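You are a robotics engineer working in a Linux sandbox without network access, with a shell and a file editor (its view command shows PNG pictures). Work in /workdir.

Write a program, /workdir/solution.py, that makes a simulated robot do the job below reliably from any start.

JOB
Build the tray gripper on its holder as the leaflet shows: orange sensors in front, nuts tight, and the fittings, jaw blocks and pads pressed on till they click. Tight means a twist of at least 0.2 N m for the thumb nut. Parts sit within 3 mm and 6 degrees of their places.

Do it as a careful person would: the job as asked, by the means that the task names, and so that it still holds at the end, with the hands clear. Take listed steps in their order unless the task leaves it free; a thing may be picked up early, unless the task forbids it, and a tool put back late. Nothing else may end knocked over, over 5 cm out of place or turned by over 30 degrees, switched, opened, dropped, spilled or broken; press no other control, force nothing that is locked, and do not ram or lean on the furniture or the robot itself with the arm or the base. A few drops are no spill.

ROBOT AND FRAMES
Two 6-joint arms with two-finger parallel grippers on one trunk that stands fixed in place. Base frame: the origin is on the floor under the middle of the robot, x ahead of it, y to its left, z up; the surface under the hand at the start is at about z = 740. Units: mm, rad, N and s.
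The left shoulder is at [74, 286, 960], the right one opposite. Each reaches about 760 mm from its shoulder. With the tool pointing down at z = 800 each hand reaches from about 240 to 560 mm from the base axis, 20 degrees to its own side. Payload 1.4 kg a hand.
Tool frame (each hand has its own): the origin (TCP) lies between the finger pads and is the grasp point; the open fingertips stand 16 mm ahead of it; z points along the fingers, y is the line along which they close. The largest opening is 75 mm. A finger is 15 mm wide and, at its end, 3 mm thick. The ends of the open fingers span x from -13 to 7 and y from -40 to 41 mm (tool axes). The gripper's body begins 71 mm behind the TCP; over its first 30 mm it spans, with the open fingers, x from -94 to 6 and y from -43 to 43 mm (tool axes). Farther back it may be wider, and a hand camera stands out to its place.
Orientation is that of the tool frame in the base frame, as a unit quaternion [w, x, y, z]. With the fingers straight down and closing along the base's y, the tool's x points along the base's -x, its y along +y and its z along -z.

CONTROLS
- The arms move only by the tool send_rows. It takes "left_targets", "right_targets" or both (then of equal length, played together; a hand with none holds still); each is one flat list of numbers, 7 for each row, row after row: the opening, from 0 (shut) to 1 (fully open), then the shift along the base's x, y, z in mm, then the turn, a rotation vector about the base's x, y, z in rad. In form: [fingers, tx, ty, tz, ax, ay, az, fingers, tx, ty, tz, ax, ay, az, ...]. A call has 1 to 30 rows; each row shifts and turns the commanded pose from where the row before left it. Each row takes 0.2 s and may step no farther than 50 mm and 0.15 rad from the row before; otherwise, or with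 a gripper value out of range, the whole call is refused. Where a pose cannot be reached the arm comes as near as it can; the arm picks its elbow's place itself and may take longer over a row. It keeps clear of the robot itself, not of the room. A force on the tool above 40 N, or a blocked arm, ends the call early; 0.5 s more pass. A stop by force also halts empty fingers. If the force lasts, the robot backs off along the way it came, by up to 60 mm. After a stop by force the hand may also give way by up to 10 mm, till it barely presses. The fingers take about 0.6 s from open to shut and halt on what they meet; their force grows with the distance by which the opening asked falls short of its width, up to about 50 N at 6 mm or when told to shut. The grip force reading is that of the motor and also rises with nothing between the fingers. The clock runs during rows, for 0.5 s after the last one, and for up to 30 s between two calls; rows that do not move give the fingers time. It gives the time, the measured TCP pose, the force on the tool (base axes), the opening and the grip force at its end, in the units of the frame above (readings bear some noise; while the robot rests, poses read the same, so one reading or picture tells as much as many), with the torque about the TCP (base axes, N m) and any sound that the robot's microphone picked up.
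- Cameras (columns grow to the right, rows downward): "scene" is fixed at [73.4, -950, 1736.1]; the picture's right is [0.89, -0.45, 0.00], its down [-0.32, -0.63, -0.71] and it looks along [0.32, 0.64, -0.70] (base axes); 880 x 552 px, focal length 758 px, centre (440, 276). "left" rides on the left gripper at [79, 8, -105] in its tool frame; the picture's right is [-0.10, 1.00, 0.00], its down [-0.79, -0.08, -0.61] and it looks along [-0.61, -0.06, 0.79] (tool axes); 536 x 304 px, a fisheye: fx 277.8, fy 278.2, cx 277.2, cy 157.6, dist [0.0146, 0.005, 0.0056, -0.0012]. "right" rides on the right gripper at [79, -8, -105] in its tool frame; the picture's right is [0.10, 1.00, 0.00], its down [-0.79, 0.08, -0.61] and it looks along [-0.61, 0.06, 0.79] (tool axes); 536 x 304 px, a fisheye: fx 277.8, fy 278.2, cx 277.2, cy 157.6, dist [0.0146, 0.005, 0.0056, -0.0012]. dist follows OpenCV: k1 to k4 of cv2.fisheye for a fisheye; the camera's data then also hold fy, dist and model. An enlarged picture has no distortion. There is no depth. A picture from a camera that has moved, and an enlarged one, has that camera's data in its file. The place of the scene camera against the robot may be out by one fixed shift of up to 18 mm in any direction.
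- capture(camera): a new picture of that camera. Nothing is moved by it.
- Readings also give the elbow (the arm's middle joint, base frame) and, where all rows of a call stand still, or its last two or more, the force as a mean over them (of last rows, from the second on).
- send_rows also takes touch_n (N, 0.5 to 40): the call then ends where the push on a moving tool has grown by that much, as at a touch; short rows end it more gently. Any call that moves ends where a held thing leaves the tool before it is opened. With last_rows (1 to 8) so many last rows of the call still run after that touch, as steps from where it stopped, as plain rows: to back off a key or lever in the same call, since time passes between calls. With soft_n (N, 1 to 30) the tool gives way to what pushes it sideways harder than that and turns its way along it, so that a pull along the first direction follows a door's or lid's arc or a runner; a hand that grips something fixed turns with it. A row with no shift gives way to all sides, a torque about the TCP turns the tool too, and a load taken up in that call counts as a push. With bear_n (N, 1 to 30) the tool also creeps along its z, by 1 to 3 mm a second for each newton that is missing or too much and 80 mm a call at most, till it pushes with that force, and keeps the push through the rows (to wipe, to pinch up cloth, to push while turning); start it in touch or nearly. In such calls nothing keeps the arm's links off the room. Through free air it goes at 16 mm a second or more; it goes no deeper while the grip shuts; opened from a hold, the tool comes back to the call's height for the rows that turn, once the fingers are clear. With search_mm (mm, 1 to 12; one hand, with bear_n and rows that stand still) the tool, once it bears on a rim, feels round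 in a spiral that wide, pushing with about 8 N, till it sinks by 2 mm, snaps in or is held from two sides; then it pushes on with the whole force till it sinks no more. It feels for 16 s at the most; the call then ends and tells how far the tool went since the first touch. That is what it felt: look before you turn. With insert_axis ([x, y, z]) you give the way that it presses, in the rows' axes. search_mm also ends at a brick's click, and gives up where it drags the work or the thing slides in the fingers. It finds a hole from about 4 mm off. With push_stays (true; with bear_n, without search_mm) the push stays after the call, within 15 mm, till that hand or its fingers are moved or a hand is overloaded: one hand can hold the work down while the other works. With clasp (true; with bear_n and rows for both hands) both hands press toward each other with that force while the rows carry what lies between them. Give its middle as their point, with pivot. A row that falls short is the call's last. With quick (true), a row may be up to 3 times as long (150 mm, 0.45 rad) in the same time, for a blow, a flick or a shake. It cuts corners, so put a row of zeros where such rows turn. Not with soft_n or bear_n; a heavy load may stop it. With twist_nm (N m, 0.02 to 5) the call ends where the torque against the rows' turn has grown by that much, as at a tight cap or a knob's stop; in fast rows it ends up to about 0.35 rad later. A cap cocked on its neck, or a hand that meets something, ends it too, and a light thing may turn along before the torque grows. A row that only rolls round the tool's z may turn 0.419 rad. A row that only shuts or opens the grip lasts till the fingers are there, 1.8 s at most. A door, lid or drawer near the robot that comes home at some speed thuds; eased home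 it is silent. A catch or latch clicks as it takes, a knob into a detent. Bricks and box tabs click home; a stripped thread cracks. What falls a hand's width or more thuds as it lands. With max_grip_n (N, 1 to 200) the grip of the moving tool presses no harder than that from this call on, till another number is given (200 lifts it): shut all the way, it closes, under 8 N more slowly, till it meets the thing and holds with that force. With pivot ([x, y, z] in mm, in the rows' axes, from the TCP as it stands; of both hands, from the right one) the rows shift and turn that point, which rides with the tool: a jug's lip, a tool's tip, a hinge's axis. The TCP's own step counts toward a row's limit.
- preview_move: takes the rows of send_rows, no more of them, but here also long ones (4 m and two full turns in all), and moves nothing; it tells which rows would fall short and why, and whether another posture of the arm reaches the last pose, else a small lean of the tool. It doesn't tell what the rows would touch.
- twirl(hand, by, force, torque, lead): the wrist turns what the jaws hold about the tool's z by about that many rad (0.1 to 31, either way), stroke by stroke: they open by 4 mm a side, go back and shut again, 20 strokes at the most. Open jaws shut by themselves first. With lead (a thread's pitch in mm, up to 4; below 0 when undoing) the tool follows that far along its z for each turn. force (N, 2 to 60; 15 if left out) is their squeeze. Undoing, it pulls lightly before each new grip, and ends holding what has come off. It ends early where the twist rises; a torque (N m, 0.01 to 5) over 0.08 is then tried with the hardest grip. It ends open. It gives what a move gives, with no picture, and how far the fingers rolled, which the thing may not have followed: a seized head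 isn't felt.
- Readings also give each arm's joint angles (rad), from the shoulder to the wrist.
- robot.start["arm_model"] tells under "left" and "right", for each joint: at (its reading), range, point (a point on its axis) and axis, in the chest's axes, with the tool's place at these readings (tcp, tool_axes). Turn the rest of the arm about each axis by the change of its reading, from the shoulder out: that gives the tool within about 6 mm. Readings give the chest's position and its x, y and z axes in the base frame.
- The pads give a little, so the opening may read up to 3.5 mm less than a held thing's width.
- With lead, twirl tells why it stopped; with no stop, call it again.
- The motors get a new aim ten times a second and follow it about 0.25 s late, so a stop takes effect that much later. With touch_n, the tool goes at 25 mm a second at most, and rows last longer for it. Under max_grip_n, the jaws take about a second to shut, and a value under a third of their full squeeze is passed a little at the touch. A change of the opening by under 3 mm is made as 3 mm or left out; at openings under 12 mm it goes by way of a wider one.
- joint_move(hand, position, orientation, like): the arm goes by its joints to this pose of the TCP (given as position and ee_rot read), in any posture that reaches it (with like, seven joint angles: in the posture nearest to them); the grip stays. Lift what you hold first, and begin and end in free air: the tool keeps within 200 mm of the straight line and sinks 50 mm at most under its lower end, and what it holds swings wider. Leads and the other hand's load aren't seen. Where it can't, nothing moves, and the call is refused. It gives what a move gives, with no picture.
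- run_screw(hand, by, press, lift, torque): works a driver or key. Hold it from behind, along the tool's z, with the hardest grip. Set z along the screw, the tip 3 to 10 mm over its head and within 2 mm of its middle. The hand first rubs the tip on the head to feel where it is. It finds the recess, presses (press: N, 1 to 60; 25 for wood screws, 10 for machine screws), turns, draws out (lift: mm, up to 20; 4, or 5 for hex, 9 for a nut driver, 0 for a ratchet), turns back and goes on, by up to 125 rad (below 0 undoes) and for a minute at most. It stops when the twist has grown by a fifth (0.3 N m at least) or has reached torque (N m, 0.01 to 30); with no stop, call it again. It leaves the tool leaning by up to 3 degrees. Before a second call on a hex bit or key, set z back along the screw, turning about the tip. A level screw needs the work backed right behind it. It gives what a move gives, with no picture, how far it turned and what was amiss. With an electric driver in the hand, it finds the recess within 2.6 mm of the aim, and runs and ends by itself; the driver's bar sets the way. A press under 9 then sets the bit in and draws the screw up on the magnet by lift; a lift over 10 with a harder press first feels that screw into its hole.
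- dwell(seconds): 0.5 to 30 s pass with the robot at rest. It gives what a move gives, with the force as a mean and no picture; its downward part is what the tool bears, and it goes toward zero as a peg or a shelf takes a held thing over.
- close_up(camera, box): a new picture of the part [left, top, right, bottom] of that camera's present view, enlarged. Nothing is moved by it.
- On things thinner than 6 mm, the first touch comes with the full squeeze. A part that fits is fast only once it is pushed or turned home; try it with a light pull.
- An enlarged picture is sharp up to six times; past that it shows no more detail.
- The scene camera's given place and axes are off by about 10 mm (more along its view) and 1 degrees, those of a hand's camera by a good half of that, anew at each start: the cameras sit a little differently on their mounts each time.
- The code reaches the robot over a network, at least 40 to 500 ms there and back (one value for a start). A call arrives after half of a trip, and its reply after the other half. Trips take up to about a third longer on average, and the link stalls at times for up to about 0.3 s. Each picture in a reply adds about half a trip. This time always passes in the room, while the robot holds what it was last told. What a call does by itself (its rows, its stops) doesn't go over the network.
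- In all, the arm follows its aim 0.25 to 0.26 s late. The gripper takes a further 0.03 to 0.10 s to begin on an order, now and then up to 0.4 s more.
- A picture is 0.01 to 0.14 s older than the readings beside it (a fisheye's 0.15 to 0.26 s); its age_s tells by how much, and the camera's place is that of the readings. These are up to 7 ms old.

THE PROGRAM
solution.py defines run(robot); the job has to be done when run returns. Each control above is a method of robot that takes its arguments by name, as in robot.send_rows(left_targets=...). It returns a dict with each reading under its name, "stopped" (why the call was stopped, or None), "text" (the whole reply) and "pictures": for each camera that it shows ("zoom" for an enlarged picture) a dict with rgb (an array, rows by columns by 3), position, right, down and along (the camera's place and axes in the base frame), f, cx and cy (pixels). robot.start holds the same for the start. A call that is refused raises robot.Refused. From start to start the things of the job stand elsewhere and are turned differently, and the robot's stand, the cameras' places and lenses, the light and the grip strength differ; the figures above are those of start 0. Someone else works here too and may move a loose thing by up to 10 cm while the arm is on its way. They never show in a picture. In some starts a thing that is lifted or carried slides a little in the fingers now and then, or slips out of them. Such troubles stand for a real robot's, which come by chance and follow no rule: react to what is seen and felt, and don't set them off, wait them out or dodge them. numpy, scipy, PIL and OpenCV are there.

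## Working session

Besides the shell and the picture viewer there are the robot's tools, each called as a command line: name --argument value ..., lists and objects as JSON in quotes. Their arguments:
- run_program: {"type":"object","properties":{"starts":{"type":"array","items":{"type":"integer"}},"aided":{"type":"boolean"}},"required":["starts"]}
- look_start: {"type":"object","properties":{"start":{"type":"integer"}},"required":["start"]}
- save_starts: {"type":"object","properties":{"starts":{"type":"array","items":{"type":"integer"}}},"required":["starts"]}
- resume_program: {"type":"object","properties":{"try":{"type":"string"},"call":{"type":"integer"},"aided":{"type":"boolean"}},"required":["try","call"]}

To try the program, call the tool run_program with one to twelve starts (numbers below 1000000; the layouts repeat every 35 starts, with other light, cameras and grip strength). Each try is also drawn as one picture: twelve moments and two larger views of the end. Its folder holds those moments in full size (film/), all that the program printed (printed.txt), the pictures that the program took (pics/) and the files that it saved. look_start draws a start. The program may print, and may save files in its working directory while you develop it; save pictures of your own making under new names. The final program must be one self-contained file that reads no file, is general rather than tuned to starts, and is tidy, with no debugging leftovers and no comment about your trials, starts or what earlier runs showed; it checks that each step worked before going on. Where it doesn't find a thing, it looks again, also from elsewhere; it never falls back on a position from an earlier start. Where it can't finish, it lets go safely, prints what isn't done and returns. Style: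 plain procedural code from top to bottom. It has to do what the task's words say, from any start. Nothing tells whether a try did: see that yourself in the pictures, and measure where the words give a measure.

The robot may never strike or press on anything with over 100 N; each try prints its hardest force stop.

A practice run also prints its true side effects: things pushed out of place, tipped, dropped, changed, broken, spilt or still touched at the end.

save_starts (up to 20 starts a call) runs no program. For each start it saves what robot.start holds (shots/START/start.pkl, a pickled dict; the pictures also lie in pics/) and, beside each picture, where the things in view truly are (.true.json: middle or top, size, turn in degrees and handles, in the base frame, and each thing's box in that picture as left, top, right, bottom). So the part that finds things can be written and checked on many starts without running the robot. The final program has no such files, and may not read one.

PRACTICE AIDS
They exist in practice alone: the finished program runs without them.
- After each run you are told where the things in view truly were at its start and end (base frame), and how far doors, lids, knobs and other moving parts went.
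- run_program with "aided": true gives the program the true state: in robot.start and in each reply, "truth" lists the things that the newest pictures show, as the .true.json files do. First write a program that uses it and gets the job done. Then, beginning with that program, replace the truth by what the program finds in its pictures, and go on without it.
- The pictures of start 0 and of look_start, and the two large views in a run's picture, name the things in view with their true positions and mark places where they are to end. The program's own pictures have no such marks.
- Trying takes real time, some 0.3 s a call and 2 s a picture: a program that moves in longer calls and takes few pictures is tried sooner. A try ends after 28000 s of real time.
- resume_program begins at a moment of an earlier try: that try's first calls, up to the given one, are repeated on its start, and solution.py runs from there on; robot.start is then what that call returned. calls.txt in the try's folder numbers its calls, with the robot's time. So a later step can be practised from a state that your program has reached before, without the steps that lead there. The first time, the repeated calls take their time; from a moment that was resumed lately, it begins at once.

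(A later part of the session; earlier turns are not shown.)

```bash
cd /workdir && cat src/50_vision.py
```

```text
# ---------------------------------------------------------------------------------- pictures

def project(pic, points):
    """The pixels of points in the camera's frame."""
    xy, z = points[..., :2], points[..., 2:]
    if "dist" not in pic:
        return xy / np.maximum(z, 1) * pic["f"] + pic["centre"]
    r = length(xy)[..., None] + 1e-9
    angle = np.arctan2(r, z)
    return xy / r * angle * np.polyval([*pic["dist"][::-1], 1], angle * angle) * pic["f"] + pic["centre"]


def rays(pic, pixels):
    """The directions, in the camera's frame, in which pixels look."""
    xy = (pixels - pic["centre"]) / pic["f"]
    if "dist" not in pic:
        return unit(np.c_[xy, np.ones(len(xy))])
    r = angle = length(xy) + 1e-9
    for _ in range(4):
        angle = r / np.polyval([*pic["dist"][::-1], 1], angle * angle)
    return np.c_[xy * (np.sin(angle) / r)[:, None], np.cos(angle)]


def lens_of(data):
    lens = {"f": np.array([data["f"], data.get("fy", data["f"])]), "centre": np.array([data["cx"], data["cy"]]) - .5,
            "size": np.array(data["rgb"].shape[1::-1])}
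    return {**lens, "dist": np.array(data["dist"])} if data.get("model") == "fisheye" else lens


def camera_frame(data):
    return square_frame(np.array([data["right"], data["down"], data["along"]]).T, data["position"])


def colour_maps(arm, rgb):
    """Which pixels have which colour, judged against the table's green."""
    logs = np.log(cv2.GaussianBlur(rgb, (0, 0), 1.) + 4)
    a, b, level = logs[..., 0] - logs[..., 1], logs[..., 2] - logs[..., 1], logs.mean(2)
    table = (np.abs(a - arm["green"][0]) < .09) & (np.abs(b - arm["green"][1]) < .09) & (level > 3.4)
    if table.mean() > .08:
        arm["green"] = np.array([np.median(values[table]) for values in (a, b, level)])
    a, b, level = a - arm["green"][0] - .24, b - arm["green"][1] - .14, level - arm["green"][2]
    dull = (np.abs(a) < .3) & (np.abs(b) < .33)
    grey = dull & (a > -.14)
    dark = dull & (level < -.55) & ((a > -.14) | (level < -1.))
    return np.stack([(np.abs(a + .24) < .1) & (np.abs(b + .14) < .14) & ~dark, grey, dark, grey & (level > -.5),
                     (b > .2) & (a < -.1) | (b > .35), (b < -.45) & (a < .45), (b < -.4) & (a > .33),
                     (a > .5) & (b > -.45)], axis=-1).astype(np.float32)


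def edge_maps(smooth):
    """How surely an edge runs through each pixel, for eight directions."""
    gx, gy = (cv2.Sobel(smooth, cv2.CV_32F, *order) / 8 for order in ((1, 0), (0, 1)))
    xx, xy, yy = ((p * q).sum(2) for p, q in ((gx, gx), (gx, gy), (gy, gy)))
    noise = float(np.sqrt(np.median((xx + yy)[::4, ::4])))
    across = [np.sqrt(np.abs(xx * c * c + xy * (2 * c * s) + yy * s * s))
              for k in range(8) for c, s in [(float(np.cos(k * np.pi / 8)), float(np.sin(k * np.pi / 8)))]]
    sure = np.stack([np.maximum(across[k] - 1.5 * across[k - 4] - noise, 0) for k in range(8)], axis=-1)
    return sure / (sure + 2), noise


def read_picture(arm, data):
    """Prepares a picture of an arm's camera, and takes over the arm's reading from it."""
    arm["read"] = camera_frame(data) @ inverse(arm["camera"]["base"])
    rgb = np.asarray(data["rgb"], np.float32)
    smooth = cv2.GaussianBlur(16 * np.sqrt(rgb + 4), (0, 0), .8)
    edges, noise = edge_maps(smooth)
    pic = {**lens_of(data), "arm": arm, "smooth": smooth, "noise": noise, "hand": hand_shape(arm["gap"]),
           "other hand": hand_shape(other_arm(arm)["gap"]), "edges": [edges], "colours": [colour_maps(arm, rgb)]}
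    for _ in range(5):
        pic["edges"].append(cv2.GaussianBlur(cv2.dilate(pic["edges"][-1], np.ones((3, 3)))[::2, ::2], (3, 3), .7))
        pic["colours"].append(cv2.pyrDown(pic["colours"][-1]))
    return pic


def inside(pic, pixels, border=3):
    return ((pixels > border) & (pixels < pic["size"] - 1 - border)).all(-1)


def look_up(maps, level, pixels, channels):
    values = maps[level]
    column, row = (np.clip(pixels[..., i] / 2 ** level + .5, 0, values.shape[1 - i] - 1).astype(int) for i in (0, 1))
    return values[row, column, channels]


def hidden(eye, points, blockers, shrink=.3):
    """Which points cannot be seen from the eye."""
    hit = np.zeros(len(points), bool)
    for body, T in blockers:
        start, way = apply(inverse(T), eye), (points - eye) @ T[:3, :3]
        t = np.clip(way @ (body["middle"] - start) / (way * way).sum(1), 0, 1)
        near = np.flatnonzero(~hit & (length(start + t[:, None] * way - body["middle"]) < body["radius"] - shrink))
        for planes in body["planes"] if len(near) else ():
            rate = way[near] @ planes[:, :3].T + 1e-9
            t = -(planes[:, :3] @ start + planes[:, 3] + shrink) / rate
            enter, leave = np.where(rate < 0, t, 0).max(1), np.where(rate > 0, t, 1).min(1)
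            hit[near] |= np.maximum(enter, 0) < np.minimum(leave, 1)
    return hit


def outline(body, eye):
    """The edge points of a shape that face the eye, with their directions."""
    edges = body["edges"]
    sight = unit(eye - edges[:, :3])
    rows = [edges[np.maximum((sight * edges[:, 6:9]).sum(1), (sight * edges[:, 9:]).sum(1)) > .1, :6]]
    for foot, top, radius in ((r[:3], r[3:6], r[6]) for r in body["rods"]):
        axis, count = unit(top - foot), int(np.clip(length(top - foot) / 1.5, 3, 14))
        away = eye - foot - axis * ((eye - foot) @ axis)
        cosine = radius / length(away)
        for side in (-1, 1) if length(away) > .2 * length(eye - foot) and cosine < 1 else ():
            out = cosine * unit(away) + side * np.sqrt(1 - cosine ** 2) * np.cross(axis, unit(away))
            points = foot + radius * out + np.outer((np.arange(count) + .5) / count, top - foot)
            rows.append(np.c_[points, np.tile(axis, (count, 1))])
    rows = np.vstack(rows)
    return rows[:, :3], rows[:, 3:]


def coloured(body, up):
    """The patches of a shape that have a known colour when that direction is up."""
    patches = body["patches"].copy()
    patches[(patches[:, 6] == METAL) & (patches[:, 3:6] @ up > .9), 6] = GREY
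    return patches[patches[:, 6] < METAL]


def hands_in(pic):
    return [(pic["hand"], pose(pic["arm"])), (pic["other hand"], pose(other_arm(pic["arm"])))]


def in_view(pic, body, C, blockers):
    """The edge points (with directions) and the patches of a shape, at C from the camera, that the picture shows."""
    camera = pose(pic["arm"]["camera"])
    T, eye = camera @ C, inverse(C)[:3, 3]
    points, directions = outline(body, eye)
    patches = coloured(body, T[2, :3])
    patches = patches[(unit(eye - patches[:, :3]) * patches[:, 3:6]).sum(1) > .2]
    every = np.vstack([points, patches[:, :3]])
    seen = inside(pic, project(pic, apply(C, every))) & (apply(C, every)[:, 2] > 10)
    seen[seen] = ~hidden(camera[:3, 3], apply(T, every[seen]), blockers + [(body, T)])
    if body is not pic["hand"]:
        seen[seen] = ~hidden(camera[:3, 3], apply(T, every[seen]), hands_in(pic), -.7)
    return points[seen[:len(points)]], directions[seen[:len(points)]], patches[seen[len(points):]]


def image_edges(pic, C, points, directions):
    """The pixels of edge points, their normals, and how the pixels move with a twist of the thing."""
    pixels = project(pic, apply(C, points))
    slopes = np.stack([project(pic, apply(C, points + .01 * e)) - pixels for e in (X, Y, Z)], axis=-1) / .01
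    along = unit((slopes @ directions[:, :, None])[..., 0])
    moves = np.concatenate([slopes, np.cross(points[:, None], slopes)], axis=-1)
    return pixels, along[:, ::-1] * [-1, 1], moves


def search(pic, C, covariance, points, directions, patches):
    """The twist at which edges and colours agree best, found by a swarm that narrows step by step,
    and over how many pixels it was sought."""
    random = world["random"]
    keep = random.permutation(len(points))[:110]
    points, directions, patches = points[keep], directions[keep], patches[random.permutation(len(patches))[:50]]
    _, normals, moves = image_edges(pic, C, points, directions)
    stiffness, prior = np.einsum("nij,nik->jk", moves, moves) / len(points), np.linalg.inv(covariance)
    scale = reach = np.sqrt(np.trace(stiffness @ covariance))
    turns = np.round(np.arctan2(normals[:, 1], normals[:, 0]) * 8 / np.pi).astype(int) % 8
    every, colours = np.vstack([points, patches[:, :3]]), patches[:, 6].astype(int)
    swarm = 1.4 * random.standard_normal((900, 6)) @ np.linalg.cholesky(covariance).T
    swarm[:300] *= random.random((300, 1))
    while True:
        scale *= .55
        level = int(np.clip(np.log2(scale / 1.3), 0, 5))
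        pixels = project(pic, apply(C @ twist(swarm), every))
        score = look_up(pic["edges"], level, pixels[:, :len(points)], turns).mean(1) - .002 * (swarm @ prior * swarm).sum(1)
        if len(patches):
            score += .6 * look_up(pic["colours"], max(level - 1, 0), pixels[:, len(points):], colours).sum(1) / (len(patches) + 2)
        best = swarm[np.argsort(-score)[:25]]
        if scale < 1.2:
            return best[0], reach
        jitter = np.linalg.cholesky(np.linalg.inv(2 * prior + stiffness / (.4 * scale) ** 2))
        swarm = np.vstack([best, best[(25 * random.random(275) ** 2).astype(int)] + random.standard_normal((275, 6)) @ jitter.T])


def edge_peaks(pic, pixels, normals, reach):
    """Where, along each normal, the picture has edges, and how strong they are."""
    steps = np.arange(-reach - 1, reach + 1.01, .5)
    profile = 0
    for aside in (-1.5, 0, 1.5):
        at = (pixels[:, None] + steps[:, None] * normals[:, None] + aside * normals[:, None, ::-1] * [1, -1]).astype(np.float32)
        profile = profile + cv2.remap(pic["smooth"], at[..., 0], at[..., 1], cv2.INTER_CUBIC, borderMode=cv2.BORDER_REPLICATE) / 3
    slope = length(profile[:, 2:] - profile[:, :-2])
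    before, here, after = slope[:, :-2], slope[:, 1:-1], slope[:, 2:]
    peak = (here >= before) & (here > after) & (here > .8 + 1.5 * pic["noise"])
    return steps[2:-2] + .25 * (before - after) / np.minimum(before - 2 * here + after, -1e-6), np.where(peak, np.minimum(here, 20), 0)


def match(pic, body, start, covariance, blockers):
    """Fits a shape to a picture, from the frame start in the camera's. None if too little of it is in view."""
    view = in_view(pic, body, start, blockers)
    if len(view[0]) < 12:
        return None
    covariance = covariance + spread(body["middle"], .1, .1)
    change, reach = search(pic, start, covariance, *view)
    C = start @ twist(change)
    points, directions, patches = in_view(pic, body, C, blockers)
    if len(points) < 12:
        return None
    distance = length(apply(C, points.mean(0)))
    blur = max(.55, .12 * pic["f"][0] / distance)
    prior, rows = np.linalg.inv(4 * covariance), np.arange(len(points))
    for width in (3 * blur, 2 * blur, 1.3 * blur, blur):
        pixels, normals, moves = image_edges(pic, C, points, directions)
        offsets, strengths = edge_peaks(pic, pixels, normals, np.ceil(2.5 * width))
        J, step, so_far = np.einsum("ni,nij->nj", normals, moves), np.zeros(6), untwist(inverse(start) @ C)
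        for _ in range(3):
            chosen = (strengths / (1 + ((offsets - (J @ step)[:, None]) / width) ** 2)).argmax(1)
            found, offset = strengths[rows, chosen] > 0, offsets[rows, chosen]
            weights = found / (1 + ((offset - J @ step) / width) ** 2) ** 2 / (2 * blur) ** 2
            weight = J.T @ (J * weights[:, None])
            step = np.linalg.solve(weight + prior, J.T @ (weights * offset) - prior @ so_far)
        C = C @ twist(step)
    hits = found & (np.abs(offset - J @ step) < 1.5 * blur)
    agree = look_up(pic["colours"], 0, project(pic, apply(C, patches[:, :3])), patches[:, 6].astype(int))

    # The shape itself is not exact, which limits what one picture can tell.
    size, slack = np.sqrt(points.var(0).sum()), .06 + .25 * distance / pic["f"][0]
    sight = unit(inverse(C)[:3, 3] - points.mean(0))
    floor = spread(points.mean(0), slack, 1.5 * slack / size / DEG)
    floor[:3, :3] += np.outer(sight, sight) * (distance * slack / size) ** 2
    damping = np.linalg.inv(np.eye(6) + weight @ floor)
    weight, pull = damping @ weight, damping @ (J.T @ (weights * (offset - J @ step)))
    off = pull + weight @ untwist(inverse(start) @ C)
    surprise = off @ np.linalg.pinv(weight + weight @ covariance @ weight, 1e-9, True) @ off
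    return {"C": C, "weight": (weight + weight.T) / 2, "pull": pull, "surprise": surprise, "count": len(points),
            "edges": hits.mean(), "colours": (agree.sum() + 1) / (len(agree) + 1), "reach": reach,
            "scale": distance / pic["f"][0]}


def convincing(fit, edges=.5):
    """Whether a fit finds well over that share of its edges: the more so, the wider it was sought.
    Where nearly all edges are there, glare may hide the colours."""
    if fit is None or fit["count"] * (fit["edges"] - .3) < 5:
        return False
    sure = fit["count"] * (fit["edges"] - .75)
    return (fit["count"] * (fit["edges"] - edges) > 2 * np.log2(max(fit["reach"] / 2, 1))
            and (sure > 14 or fit["colours"] > (.35 if sure > 4 else .6)))


def merit(fit, T=np.eye(4)):
    """How well a fit of a thing at T explains the picture; upright is the more likely."""
    return fit["count"] * (fit["edges"] - .5) + 15 * fit["colours"] + 3 * T[2, 2] if fit else -np.inf


def try_fit(pic, thing, at=slice(0), doubt=np.zeros((0, 0))):
    """Fits a thing where it is thought to be; doubt is a further covariance of the errors at."""
    C, H = relation(thing, pic["arm"]["camera"])
    return match(pic, SHAPES[thing["kind"]], C, H @ world["P"] @ H.T + H[:, at] @ doubt @ H[:, at].T, bodies(but=[thing]))


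def accept(pic, thing, fit):
    correct_relation(thing, pic["arm"]["camera"], fit["C"], fit["weight"], fit["pull"])
    thing["seen"] = world["pictures"]


def observe(pic, thing, doubts=(), at=None, edges=.5):
    """Takes in what a picture shows of a thing, even if its place (or the errors at) changed by one of these covariances."""
    fit, at, change = try_fit(pic, thing), at or thing["at"], 0.
    for doubt in doubts:
        plausible = convincing(fit, edges) and fit["surprise"] < 14
        if plausible and fit["edges"] > .85:
            break
        other = try_fit(pic, thing, at, doubt)
        if convincing(other, edges) and (merit(other) - merit(fit)) / (2 + .04 * other["count"]) > (1 if plausible else -1):
            fit, change = other, doubt
    if not convincing(fit, edges) or fit["surprise"] > 30:
        return False
    world["P"][at, at] += change
    accept(pic, thing, fit)
    return True


def observe_fingers(pic):
    """The fingers in the picture tell how the camera sits on the hand."""
    arm = pic["arm"]
    C, H = relation(arm, arm["camera"])
    load = [(SHAPES[arm["holds"]["kind"]], pose(arm["holds"]))] if arm["holds"] else []
    fit = match(pic, pic["hand"], C, H @ world["P"] @ H.T, load)
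    if not convincing(fit, .6):
        return False
    accept(pic, arm, fit)
    return True


def take_bearings(pic, but=()):
    """Takes in the things that stand firm in a picture, the largest first."""
    view, count = inverse(pose(pic["arm"]["camera"])), 0
    for thing in sorted(things(), key=lambda t: (t["kind"] not in FIXTURES, -SHAPES[t["kind"]]["radius"])):
        body = SHAPES[thing["kind"]]
        if thing["kind"] == "leaflet" or any(thing is b for b in but) or thing["on"] and thing["on"]["kind"] == "hand":
            continue
        corners = apply(view @ pose(thing), body["edges"][::4, :3])
        large = body["radius"] * pic["f"][0] / length(corners.mean(0)) > 30
        if count < 5 and large and (inside(pic, project(pic, corners)) & (corners[:, 2] > 10)).mean() > .25:
            count += observe(pic, thing, [] if count else [np.diag(16 * WOBBLE ** 2)], wobble_of(pic["arm"]), .63)
    return count


# ---------------------------------------------------------------------------------- finding things

def table_points(pic, pixels, height=0.):
    """Where the rays of pixels meet a level at that height over the table."""
    camera = pose(pic["arm"]["camera"])
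    way = rays(pic, pixels) @ camera[:3, :3].T
    return camera[:3, 3] + way * ((TABLE + height - camera[2, 3]) / np.minimum(way[:, 2], -.05))[:, None]


def note_table(pic):
    """Takes in where a whole view shows the table's top."""
    camera, points = pose(pic["arm"]["camera"]), TABLE_GRID * [1, 1, 0] + TABLE * Z
    pixels = project(pic, apply(inverse(camera), points))
    shown = inside(pic, pixels) & (length(points - camera[:3, 3]) < 650) & ~hidden(camera[:3, 3], points, bodies() + hands_in(pic))
    world["green"] += shown * (2 * look_up(pic["colours"], 0, pixels, GREEN) - 1)


def open_pixels(pic):
    """A mask of the pixels in which no known thing shows (1), and which also lie on the table nearby (2)."""
    width, height = pic["size"]
    grid = np.stack(np.meshgrid(np.arange(1.5, width, 4.), np.arange(1.5, height, 4.)), axis=-1)
    points, eye = table_points(pic, grid.reshape(-1, 2)), pose(pic["arm"]["camera"])[:3, 3]
    free = ~(hidden(eye, points, bodies(), -3.) | hidden(eye, points, hands_in(pic), -2.))
    free = (free * (1 + (length(points - eye) < 600))).reshape(grid.shape[:2]).astype(np.uint8)
    free = cv2.erode(cv2.resize(free, (width, height), interpolation=cv2.INTER_NEAREST), np.ones((3, 3)))
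    green, top = cv2.erode((pic["colours"][0][..., GREEN] > 0).astype(np.uint8), np.ones((5, 5))), np.ones_like(free)
    if green.any():
        cv2.fillConvexPoly(top, cv2.convexHull(cv2.findNonZero(green)), 2)
    return np.minimum(free, top)


def blobs(pic, mask):
    """The connected spots of a mask, largest first: their pixels and their area on the table."""
    count, labels, stats, centres = cv2.connectedComponentsWithStats(mask.astype(np.uint8))
    scales = length(table_points(pic, centres, 15) - pose(pic["arm"]["camera"])[:3, 3]) / pic["f"][0]
    areas = stats[:, 4] * scales ** 2
    return [(np.argwhere(labels == i)[:, ::-1].astype(float), areas[i])
            for i in np.argsort(-areas) if i and stats[i, 4] >= 6 and areas[i] > 8]


def guess(pic, kind, rest, pixels, area, free):
    """Lays a thing on a spot in many ways, and gives the frame whose colours agree best, with their share."""
    body, random = FILLED.get(kind, SHAPES[kind]), world["random"]
    base = resting(kind, rest)
    patches = coloured(body, base[2, :3])
    points, normals, colours = apply(base, patches[:, :3]), patches[:, 3:6] @ base[:3, :3].T, patches[:, 6].astype(int)
    colours[(colours == GREY) & (kind != "holder")] = KINDS[kind]["colour"] if kind in ("head", "plate") else GREY
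    seeds = points[(colours == KINDS[kind]["colour"]) & (normals[:, 2] > -.1)]
    count = int(np.clip(2 * area, 600, 2500))
    seeds = seeds[random.integers(len(seeds), size=count)]
    yaws = about(Z, random.uniform(-1, 1, count) * (.3 if kind == "leaflet" else np.pi))
    targets = table_points(pic, pixels[random.integers(len(pixels), size=count)], seeds[:, 2] - TABLE)
    places = shift(targets) @ yaws @ shift(-seeds)
    keep = random.permutation(np.flatnonzero(normals[:, 2] > -.1))[:70]
    view = inverse(pose(pic["arm"]["camera"])) @ places
    spots = apply(view, points[keep])
    facing = (unit(spots) * (normals[keep] @ np.swapaxes(view[:, :3, :3], 1, 2))).sum(-1) < -.2
    at = project(pic, spots)
    known = (look_up([free[..., None]], 0, at, 0) > 0) & inside(pic, at)
    agree = np.where(known, look_up(pic["colours"], 0, at, colours[keep]), .5)
    share = (agree * facing).sum(1) / (facing.sum(1) + .2)
    return places[share.argmax()] @ base, share.max()


def stands_alone(pic, body, T, free):
    """The share of green round a thing's outline, as far as nothing known is there."""
    corners = project(pic, apply(inverse(pose(pic["arm"]["camera"])) @ T, body["corners"]))
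    mask = np.zeros_like(free)
    cv2.fillConvexPoly(mask, cv2.convexHull(corners.round().astype(np.int32)), 1)
    around = (cv2.dilate(mask, np.ones((13, 13))) - cv2.dilate(mask, np.ones((5, 5)))) * (free > 0)
    return (pic["colours"][0][..., GREEN] * around).sum() / (around.sum() + 1e-9)


def has_room(pic, body, T):
    """Whether a shape at T is mostly within the picture and runs through nothing else."""
    points = apply(T, np.vstack([body["edges"][::2, :3], body["patches"][::2, :3]]))
    shown = inside(pic, project(pic, apply(inverse(pose(pic["arm"]["camera"])), points))).mean()
    return shown > .55 and all(distance_to(other, apply(inverse(U), points)).min() > -4 for other, U in bodies())


def try_place(pic, thing, T, reach):
    """Fits a thing that may rest on the table within reach of T."""
    body = FILLED.get(thing["kind"], SHAPES[thing["kind"]])
    put(thing, None, T, np.eye(6))
    put(thing, None, T, play(thing, (60, 60, .3), (.3, .3, 12)))
    C, H = relation(thing, pic["arm"]["camera"])
    sight = unit(inverse(C)[:3, 3] - body["middle"])
    across = np.c_[np.eye(3) - np.outer(sight, sight), np.zeros((3, 3))] @ adjoint(shift(-body["middle"])) / reach
    covariance = np.linalg.inv(np.linalg.inv(H @ world["P"] @ H.T + 1e-9 * np.eye(6)) + across.T @ across)
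    fit = match(pic, body, C, covariance, bodies(but=[thing]))
    thing["known"] = False
    if fit:
        level = np.c_[T[:2, :3], np.zeros((2, 3))]
        fit["pinned"] = np.linalg.eigvalsh(level @ fit["weight"] @ level.T)[0] > .1
        fit["T"] = T
    return fit


def settle(pic, thing, fit):
    """Makes a fit from try_place the thing's place."""
    put(thing, None, fit["T"], np.eye(6))
    loose = thing["kind"] not in FIXTURES
    put(thing, None, fit["T"], play(thing, (60, 60, .3 if loose else .1), (.3, .3, 30) if loose else (.05, .05, 30)))
    accept(pic, thing, fit)
    attach(thing, None)
    for kind, T in KIT.get(thing["kind"], ()):
        part = next(t for t in world["things"] if t["kind"] == kind and not t["known"])
        sigma = {"plate": ((.4, .4, .1), (1.5, .3, .3)), "pin": ((.3, .3, .5), (1.2, .7, 0))}.get(kind, ((.25, .25, .1), (.7, .7, 0)))
        put(part, thing, T, spread(KINDS[kind]["travel"] / 2 * Z, *sigma))


def turn_over(pic, thing):
    """Changes a part's frame by a half turn if the picture is the better explained by that. Tells whether it did."""
    body, C = SHAPES[thing["kind"]], relation(thing, pic["arm"]["camera"])[0]
    flips = [np.eye(4)] + [shift(body["middle"]) @ about(axis, np.pi) @ shift(-body["middle"]) for axis in FLIPS.get(thing["kind"], ())]
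    if len(flips) == 1:
        return False
    merits = [merit(match(pic, body, C @ F, spread(body["middle"], .4, .3), bodies(but=[thing])), pose(thing) @ F) for F in flips]
    best = np.argmax(merits - 4. * (np.arange(len(flips)) > 0))
    attach(thing, thing["on"], flips[best])
    return best > 0


def identify(pic, thing, pixels, area, free):
    """The best way in which a spot can be that thing, or None."""
    kind, fits = thing["kind"], []
    body = FILLED.get(kind, SHAPES[kind])
    for rest in KINDS[kind]["rests"]:
        T, share = guess(pic, kind, rest, pixels, area, free)
        centre = apply(T, body["middle"] * (kind not in FIXTURES))
        for yaw in {"stand": (0, 90), "holder": (0, 180), "rack": (0, 180)}.get(kind, (0,)) if share > .65 else ():
            fits.append(try_place(pic, thing, shift(centre) @ about(Z, yaw * DEG) @ shift(-centre) @ T, 2 + .06 * body["radius"]))
    camera = pose(pic["arm"]["camera"])
    fits = [fit for fit in fits if convincing(fit) and fit["edges"] > (.85 if kind == "leaflet" else .72 - world["lenience"])
            and fit["colours"] > .7 and fit["pinned"]
            and (kind in FIXTURES or has_room(pic, body, camera @ fit["C"]) and stands_alone(pic, body, camera @ fit["C"], free) > .6)]
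    return max(fits, key=lambda fit: merit(fit, fit["T"]), default=None)


SPOT_AREAS = {"holder": (200, 3e3), "rack": (20, 2e3), "block": (30, 600), "leaflet": (4e3, 1e6), "stand": (3e3, 4e4),
              "head": (1200, 3e4), "adapter": (2500, 3e4), "jaw": (700, 2e4), "nut": (200, 3e3), "pad": (400, 1.5e4),
              "buffer": (100, 1e3), "sensor": (60, 800), "fitting": (25, 400), "pin": (70, 600), "plate": (1500, 2e4),
              "dowel": (8, 400)}


def recognise(pic, kinds):
    """Looks in a picture for the things of these kinds whose place is not known. Gives the open pixels that are left."""
    free = open_pixels(pic)
    for kind in kinds:
        colour = pic["colours"][0][..., KINDS[kind]["colour"]] > 0
        tried = np.zeros(free.shape, bool)
        while thing := next((t for t in world["things"] if t["kind"] == kind and not t["known"]), None):
            low, high = SPOT_AREAS[kind]
            spot = next(((p, a) for p, a in blobs(pic, colour & ~tried & (free > 1)) if low < a < high), None)
            if spot is None:
                break
            fit = identify(pic, thing, *spot, free)
            if fit:
                settle(pic, thing, fit)
                turn_over(pic, thing)
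                free = open_pixels(pic)
            else:
                tried[tuple(spot[0].astype(int).T[::-1])] = True
    return free
```

```bash
cd /workdir && cat src/60_plan.py
```

```text
# ---------------------------------------------------------------------------------- keeping clear

def finger_at(z, column):
    return np.interp(z, FINGER[::-1, 0], FINGER[::-1, column])


def hand_balls(hand):
    """Balls that fill a gripper: x, y, z, radius, and the side to which they move as it opens."""
    balls = [(x, y, -76, 15, 0) for x in (-85, -59, -32, -6) for y in (-33, -11, 11, 33)]
    balls += [(-44, 0, -110, 33, 0), (-44, 0, -140, 33, 0), (89, 8 if hand == "left" else -8, -119, 16, 0)]
    balls += [(x, 0, -119, 10, 0) for x in (0, 22, 44, 66)]
    for z in (14.8, 11.5, 7.5, 2.5, -3, -10, -18, -27, -37, -50):
        r, back = finger_at(z, 2) / 2, finger_at(z, 1)
        for x in np.linspace(back + r, 6 - r, int((6 - back - 2 * r) / (2.5 + 1.5 * r)) + 2):
            balls += [(x, side * r, z, r, side) for side in (-1, 1)]
    return np.array(balls, float)


BALLS = {hand: hand_balls(hand) for hand in HANDS}


def balls_at(hand, T, gap):
    """The centres and radii of a gripper's balls; the farther from the tips, the more room they are given."""
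    balls = BALLS[hand]
    centres = balls[:, :3] + np.multiply.outer(np.multiply.outer(gap, balls[:, 4] / 2), Y)
    return apply(T, centres), balls[:, 3] + .03 * length(balls[:, :3] - 16 * Z).clip(10, 120) - .3


def arm_balls(hand, q):
    joints = skeleton(hand, q)[1]
    elbow, cuff, wrist = (joints[..., i, None, :] for i in (2, 3, 4))
    return np.concatenate([elbow + (cuff - elbow) * np.linspace(0, 1, 6)[:, None], wrist], axis=-2), np.r_[np.full(6, 50.), 46.]


def distance_to(body, points):
    """A lower bound for how far points, in a shape's frame, are from it."""
    best = np.inf
    for planes, (low, high) in zip(body["planes"], body["boxes"]):
        boxed = length(np.maximum(0, np.maximum(low - points, points - high)))
        depth = depth_outside(planes, points)
        best = np.minimum(best, np.where(boxed > 0, np.maximum(depth, boxed), depth))
    return best


def clearance(centres, radii, obstacles, enough):
    """For each set of balls, how far it keeps from the table and the obstacles, up to enough."""
    points, radii = centres.reshape(-1, 3), np.broadcast_to(radii, centres.shape[:-1]).ravel()
    room = np.minimum(points[:, 2] - radii - TABLE, enough)
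    x, y, floor, reach = points[:, 0].copy(), points[:, 1].copy(), points[:, 2] - radii - enough, radii + enough
    for body, T in obstacles:
        corners = apply(T, body["corners"])
        low, high = corners.min(0), corners.max(0)
        near = np.flatnonzero((floor < high[2]) & (np.abs(y - (low[1] + high[1]) / 2) < reach + (high[1] - low[1]) / 2))
        near = near[np.abs(x[near] - (low[0] + high[0]) / 2) < reach[near] + (high[0] - low[0]) / 2]
        if len(near):
            room[near] = np.minimum(room[near], distance_to(body, apply(inverse(T), points[near])) - radii[near])
    return room.reshape(centres.shape[:-1]).min(-1)


def robot_clearance(hand, T, gap, obstacles, enough, load=None):
    """How far an arm with its tool at the frames T keeps from the obstacles; load: points that ride on the tool."""
    sets = [balls_at(hand, T, gap), arm_balls(hand, joints_for(hand, T)[0])]
    sets += [] if load is None else [(apply(T, load), np.zeros(len(load)))]
    return clearance(np.concatenate([s[0] for s in sets], axis=-2), np.concatenate([s[1] for s in sets]), obstacles, enough)


def bias_of(arm, read=None):
    """By how much an arm's joints truly stand off their readings."""
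    read = arm["read"] if read is None else read
    return joints_for(arm["name"], locate_hand(arm, read)[0])[0] - joints_for(arm["name"], read)[0]


def load_points(arm):
    if arm["holds"] is None:
        return None
    body = SHAPES[arm["holds"]["kind"]]
    return apply(relation(arm["holds"], arm)[0], np.vstack([body["corners"][::3], body["edges"][::4, :3]]))


def shortest_route(costs):
    """The cheapest chain of stops from stop 0 to stop 1, or None."""
    best, before = costs[0].copy(), np.zeros(len(costs), int)
    for _ in range(4):
        through = best[:, None] + costs
        before = np.where(through.min(0) < best - 1e-9, through.argmin(0), before)
        best = np.minimum(best, through.min(0))
    route = [1]
    while route[0]:
        route.insert(0, before[route[0]])
    return route if np.isfinite(best[1]) else None


def stops_near(arm, T):
    """Joint values through which a tool may leave the frame T, or come to it."""
    inward, end = unit((BASE[arm["name"]] - T[:3, 3]) * [1, 1, 0]), joints_for(arm["name"], T)[0]
    stops = [shift(up * Z + back * inward) @ T for up in (0, 40, 90, 160) for back in (0, 70, 150) if up or back]
    stops += [shift(up * Z) @ T @ shift(-45 * Z) for up in (0, 50)]
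    q, margin = joints_for(arm["name"], np.array(stops), bias_of(arm))
    return [*q[margin > 0], *(np.r_[end[0], upper, 1.4, wrist, end[4] / 2, end[5]] for upper, wrist in ((0, 1.1), (.25, .5)))]


def odd_stops(arm, T, is_clear):
    """Stops in any direction that a hemmed-in tool can reach from the frame T, the highest first."""
    end = joints_for(arm["name"], T)[0]
    q = end + world["random"].normal(size=(150, 6)) * [.2, .2, .25, .3, .3, .3]
    q = np.clip(q, LOWEST + bias_of(arm), HIGHEST + bias_of(arm))
    heights = balls_at(arm["name"], skeleton(arm["name"], q)[0], 0.)[0][..., 2].min(1)
    return [stop for stop in q[np.argsort(-heights)[:90]] if is_clear(end, stop, 3)][:8]


def find_path(arm, goal, gap):
    """Joint values that lead an arm's tool to the frame goal and keep clear, or None."""
    hand, load, other = arm["name"], load_points(arm), other_arm(arm)
    obstacles, ends = bodies(but=[arm["holds"]]) + [(hand_shape(other["gap"]), pose(other))], np.array([pose(arm), goal])
    tight, low = (robot_clearance(hand, ends, gap, *args, load) - 1 for args in ((obstacles, 14), ([], 60)))

    def effort(a, b):
        tips = skeleton(hand, a)[0][..., :3, 3] - skeleton(hand, b)[0][..., :3, 3]
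        return np.maximum(length(tips) / 300, np.abs(a - b).max(-1) * .9) + .15

    def is_clear(a, b, ample):
        """The room that is asked for grows from what there is at the ends; with ample room, so does the height,
        and a load stays over the table."""
        T = skeleton(hand, np.linspace(a, b, int(effort(a, b) * 30) + 2))[0]
        away = length(T[:, None, :3, 3] - ends[:, :3, 3])
        if ample > 10 and (robot_clearance(hand, T, gap, [], 60, load) < np.minimum(55, (low + .3 * away).min(1))).any():
            return False
        if ample > 3 and load is not None and within_table(T[:, :3, 3]).min() < min(50, within_table(ends[:, :3, 3]).min() - 5):
            return False
        needed = np.minimum(ample, (tight + .002 * (ample - 3) ** 2 * away).min(1))
        return (robot_clearance(hand, T, gap, obstacles, 14, load) >= needed).all()

    q = np.array([*joints_for(hand, ends)[0], *stops_near(arm, ends[0]), *stops_near(arm, ends[1])])
    for i, ample in enumerate((13, 8, 8, 3)):
        if i == 2:
            q = np.array([*q, *odd_stops(arm, ends[0], is_clear), *odd_stops(arm, ends[1], is_clear)])
        costs, checked = effort(q[:, None], q), set()
        while route := shortest_route(costs):
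            legs = [leg for leg in zip(route, route[1:]) if leg not in checked]
            if not legs:
                return q[route]
            for a, b in legs:
                checked |= {(a, b), (b, a)}
                if not is_clear(q[a], q[b], ample):
                    costs[a, b] = costs[b, a] = np.inf
                    break
    return None


# ---------------------------------------------------------------------------------- choosing grips

BACK_OFF = 42.  # how far the open hand backs off a part along the fingers


def grips_of(kind):
    """The ways to hold a part: tool frames in the part's frame, the widths and the costs."""
    if kind in world["grips"]:
        return world["grips"][kind]
    body, facts, found = SHAPES[kind], KINDS[kind], []
    for point, axis, width, halves, cost in facts["pinches"]:
        grid = np.meshgrid(*(np.linspace(-h, h, int(2 * h) + 1) for h in halves))
        pinched = np.stack(grid, axis=-1).reshape(-1, 3) + point
        anchors = [depth * Z for depth in (2, 8, 12.5, 16.5)] + [(x, 0, 15.3) for x in (-5, 5) if 2 in halves]
        for y in (axis,) if facts["sides"] > 2 else (axis, -axis):
            z = X if axis[2] else -Z
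            for R in turn(np.outer(np.arange(40) * 9 * DEG, y)) @ np.c_[np.cross(y, z), y, z]:
                for anchor in anchors:
                    T = frame(R, point - R @ anchor)
                    u, _, w = apply(inverse(T), pinched).T
                    touching = pinched[(u < 5.6) & (u > finger_at(w, 1) + .4) & (w < 15.6) & (w > -16)]
                    hold = np.sqrt(12 * touching.var(0).sum()) if len(touching) > 2 else 0
                    if hold > 3:
                        lever = length((touching.mean(0) - body["middle"]) * (1 - np.abs(axis)))
                        found.append((T, width, cost + (14 + 4 * facts["mass"] * lever) / hold))
    frames, widths, costs = (np.array(column) for column in zip(*found))
    centres, _ = balls_at("left", frames, widths + 1.5)
    radii = BALLS["left"][:, 3] + 5 * (BALLS["left"][:, 4] == 0)
    fine = (distance_to(body, centres) - radii).min(1) > 0
    world["grips"][kind] = {"frames": frames[fine], "widths": widths[fine], "costs": costs[fine]}
    return world["grips"][kind]


def opening_for(width, skew=0.):
    return np.minimum(width + 10. + 70 * abs(skew), 75.)


def skewed(thing, skew):
    """A turn of a part about the vertical through its middle, in its own frame."""
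    centre = SHAPES[thing["kind"]]["middle"]
    return shift(centre) @ about(pose(thing)[2, :3], skew) @ shift(-centre)


def spins_of(kind, seated=False):
    sides = ROUND if seated and kind == "nut" else KINDS[kind]["sides"]
    return about(Z, np.arange(sides) * 2 * np.pi / sides)


def posture_costs(hand, tools, way_out, bias, slack=0.):
    """What it costs to work with the tool at these frames, apart from obstacles; infinite out of reach."""
    margin = joints_for(hand, tools, bias)[1] + .04 * slack
    near = margin > 0
    for T in (tools[near] @ shift(-BACK_OFF * Z), shift(way_out) @ tools[near]):
        margin[near] = np.minimum(margin[near], joints_for(hand, T, bias)[1] + .02 + .04 * slack)
    view = np.arcsin(tools[..., 2, :3] @ unit(np.array([79., 0., -105.])))
    costs = ((view - 46 * DEG) / (30 * DEG)) ** 2 + 2 * tools[..., 2, 1] ** 2 + .1 / (np.maximum(margin, 0) + .03)
    return np.where(margin > .025, costs, np.inf)


def tool_costs(hand, tools, gaps, way_out, obstacles, slack=0.):
    """What it costs to take or leave a part with the tool at these frames; infinite where the arm cannot.
    A slack of 1 gives up the safety margins."""
    cost = posture_costs(hand, tools, way_out, bias_of(world[hand]), slack)
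    gaps = np.broadcast_to(gaps, cost.shape)
    for before, after, needed in ((0 * Z, 0 * Z, 1.), (0 * Z, -BACK_OFF * Z, 4.), (way_out, 0 * Z, 2.), (0 * Z, -.4 * BACK_OFF * Z, 1.5)):
        near = np.isfinite(cost)
        if near.any():
            room = robot_clearance(hand, shift(before) @ tools[near] @ shift(after), gaps[near], obstacles, 8) - needed + 1.3 * slack
            cost[near] += np.where(room > 0, .5 / (np.abs(room) + .3), np.inf)
    return cost


def station_costs(thing, T, way_out, seated=False, slack=0., skew=0.):
    """The cost of taking or leaving a part at the frame T, by arm, grip and spin of the part.
    With a skew, the fingers come at that angle about the vertical, so that they turn the part as they shut."""
    grips, obstacles = grips_of(thing["kind"]), bodies(but=[] if skew else [thing])
    tools = T @ skewed(thing, skew) @ spins_of(thing["kind"], seated) @ grips["frames"][:, None]
    gaps = opening_for(grips["widths"], skew)[:, None]
    return np.array([tool_costs(hand, tools, gaps, way_out, obstacles, slack) for hand in HANDS])


def way_out_of(thing):
    """The shift that frees a part from where it is."""
    if thing["on"] is None:
        return 30 * Z
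    return pose(thing)[:3, 2] * (KINDS[thing["kind"]]["travel"] + 12)


def seat_of(step):
    return pose(step["on"]) @ step["seat"]


def way_to(step, beyond=12.):
    """The shift from a seat to where a part is clear of it by that much."""
    return seat_of(step)[:3, 2] * (KINDS[step["kind"]]["travel"] + beyond)


def free_spots(thing):
    """Open places on the table, spread over its near part."""
    grid = np.stack(np.meshgrid(np.arange(290, 561, 18.), np.arange(-468, 469, 18.), [TABLE + 5]), axis=-1).reshape(-1, 3)
    room = np.min([distance_to(body, apply(inverse(T), grid)) for body, T in bodies(but=[thing])], axis=0)
    room = np.minimum(np.minimum(room, within_table(grid) - 25) - SHAPES[thing["kind"]]["radius"], 70)
    cells = (grid[:, 0] > 420) * 100 + np.round(grid[:, 1] / 150)
    best = [np.flatnonzero(cells == c)[room[cells == c].argmax()] for c in np.unique(cells)]
    return [grid[i, :2] for i in best if room[i] > 14]


def layovers(thing):
    """Frames in which a part may be set down on its way, with rough costs by arm and grip."""
    kind, grips, spots = thing["kind"], grips_of(thing["kind"]), free_spots(thing)
    frames, costs = [], []
    for rest, price in LAYOVERS[kind]:
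        upright_round = KINDS[kind]["sides"] > 2 and abs(rest[2, 2]) > .9
        places = np.array([resting(kind, about(Z, yaw * DEG) @ rest, *spot) for spot in spots
                           for yaw in range(0, 1 if upright_round else 360, 20)])
        tools = spins_of(kind)[:None if KINDS[kind]["sides"] > 2 else 1] @ grips["frames"][:, None]
        gaps = np.broadcast_to(opening_for(grips["widths"])[:, None], tools.shape[:2])
        room = clearance(*balls_at("left", places[0] @ tools, gaps), [], 8) - 1
        cost = np.full((len(places), 2) + room.shape, np.inf, np.float32)
        for i, hand in enumerate(HANDS):
            postures = posture_costs(hand, places[:, None] @ tools[room > 0], 30 * Z, bias_of(world[hand]))
            cost[:, i][:, room > 0] = postures + .5 / (room[room > 0] + .3) + price / 2
        frames.append(places)
        costs.append(cost.min(-1))
    return np.concatenate(frames), np.concatenate(costs), np.repeat([p for _, p in LAYOVERS[kind]], [len(f) for f in frames])


def plan(thing, seat, at_seat, shunned, slack, skew):
    """The next leg of a part's way to its seat: cost, arm, grip, where it goes and whether that is the seat."""
    kind, grips, leg = thing["kind"], grips_of(thing["kind"]), 5.
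    start = station_costs(thing, pose(thing), way_out_of(thing), False, slack, skew)
    taking = start.min(-1) + grips["costs"] + shunned
    if not np.isfinite(taking.min() + at_seat.min()):
        return None
    onward, stop = at_seat.min(-1), np.full(taking.shape, -1)
    exact = {}
    if (taking + onward).min() > taking.min() + onward.min() + leg + 2:
        frames, rough, prices = layovers(thing)
        middles = apply(frames, SHAPES[kind]["middle"])
        for tries in range(31):
            rough[~np.isin(np.arange(len(frames)), list(exact))] += np.inf if tries == 30 else 0
            onward, stop, routes = at_seat.min(-1), np.full(taking.shape, -1), []
            for _ in range(3):
                leaving = (rough + (onward + grips["costs"])).reshape(len(frames), -1)
                routes.append((stop, leaving.argmin(1)))
                through = rough + (leaving.min(1) + leg)[:, None, None]
                stop = np.where(through.min(0) < onward, through.argmin(0), stop)
                onward = np.minimum(onward, through.min(0))
            unsure, i = [], stop.flat[(taking + onward).argmin()]
            for earlier, choices in routes[::-1]:
                if i >= 0:
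                    unsure += [i] * (i not in exact)
                    i = earlier.flat[choices[i]]
            for i in unsure:
                rough[(length(middles - middles[i]) < 40) & ~np.isin(np.arange(len(frames)), list(exact))] += .15
                exact[i] = station_costs(thing, frames[i], 30 * Z)
                rough[i] = exact[i].min(-1) + prices[i] / 2
            if not unsure:
                break
    h, g = np.unravel_index((taking + onward).argmin(), taking.shape)
    if not np.isfinite(taking[h, g] + onward[h, g]):
        return None
    i, spin = stop[h, g], skewed(thing, skew) @ spins_of(kind)[start[h, g].argmin()]
    target = seat @ spins_of(kind, True)[at_seat[h, g].argmin()] if i < 0 else frames[i] @ spins_of(kind)[exact[i][h, g].argmin()]
    return {"cost": taking[h, g] + onward[h, g], "arm": world[HANDS[h]], "spin": spin, "grip": grips["frames"][g],
            "width": grips["widths"][g], "slack": slack, "skew": skew, "target": target, "final": i < 0}


def next_leg(step, shunned):
    """The part that is best taken for a step and its next leg, by bolder grips where there is no safe one. None if there is none."""
    parts = [t for t in things(step["kind"]) if not t["done"]]
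    for slack, skews in ((0, [0]), (1, [0]), (.5, [-15, 15]), (2, [0]), (1, [-30, 30]), (1.5, [-45, 45])) if parts else ():
        at_seat = station_costs(parts[0], seat_of(step), way_to(step), True, slack)
        legs = [(t, leg) for t in parts for skew in skews if t["on"] is None or not skew
                if (leg := plan(t, seat_of(step), at_seat, shunned, slack, skew * DEG))]
        if legs:
            return min(legs, key=lambda pair: pair[1]["cost"])
    return None
```

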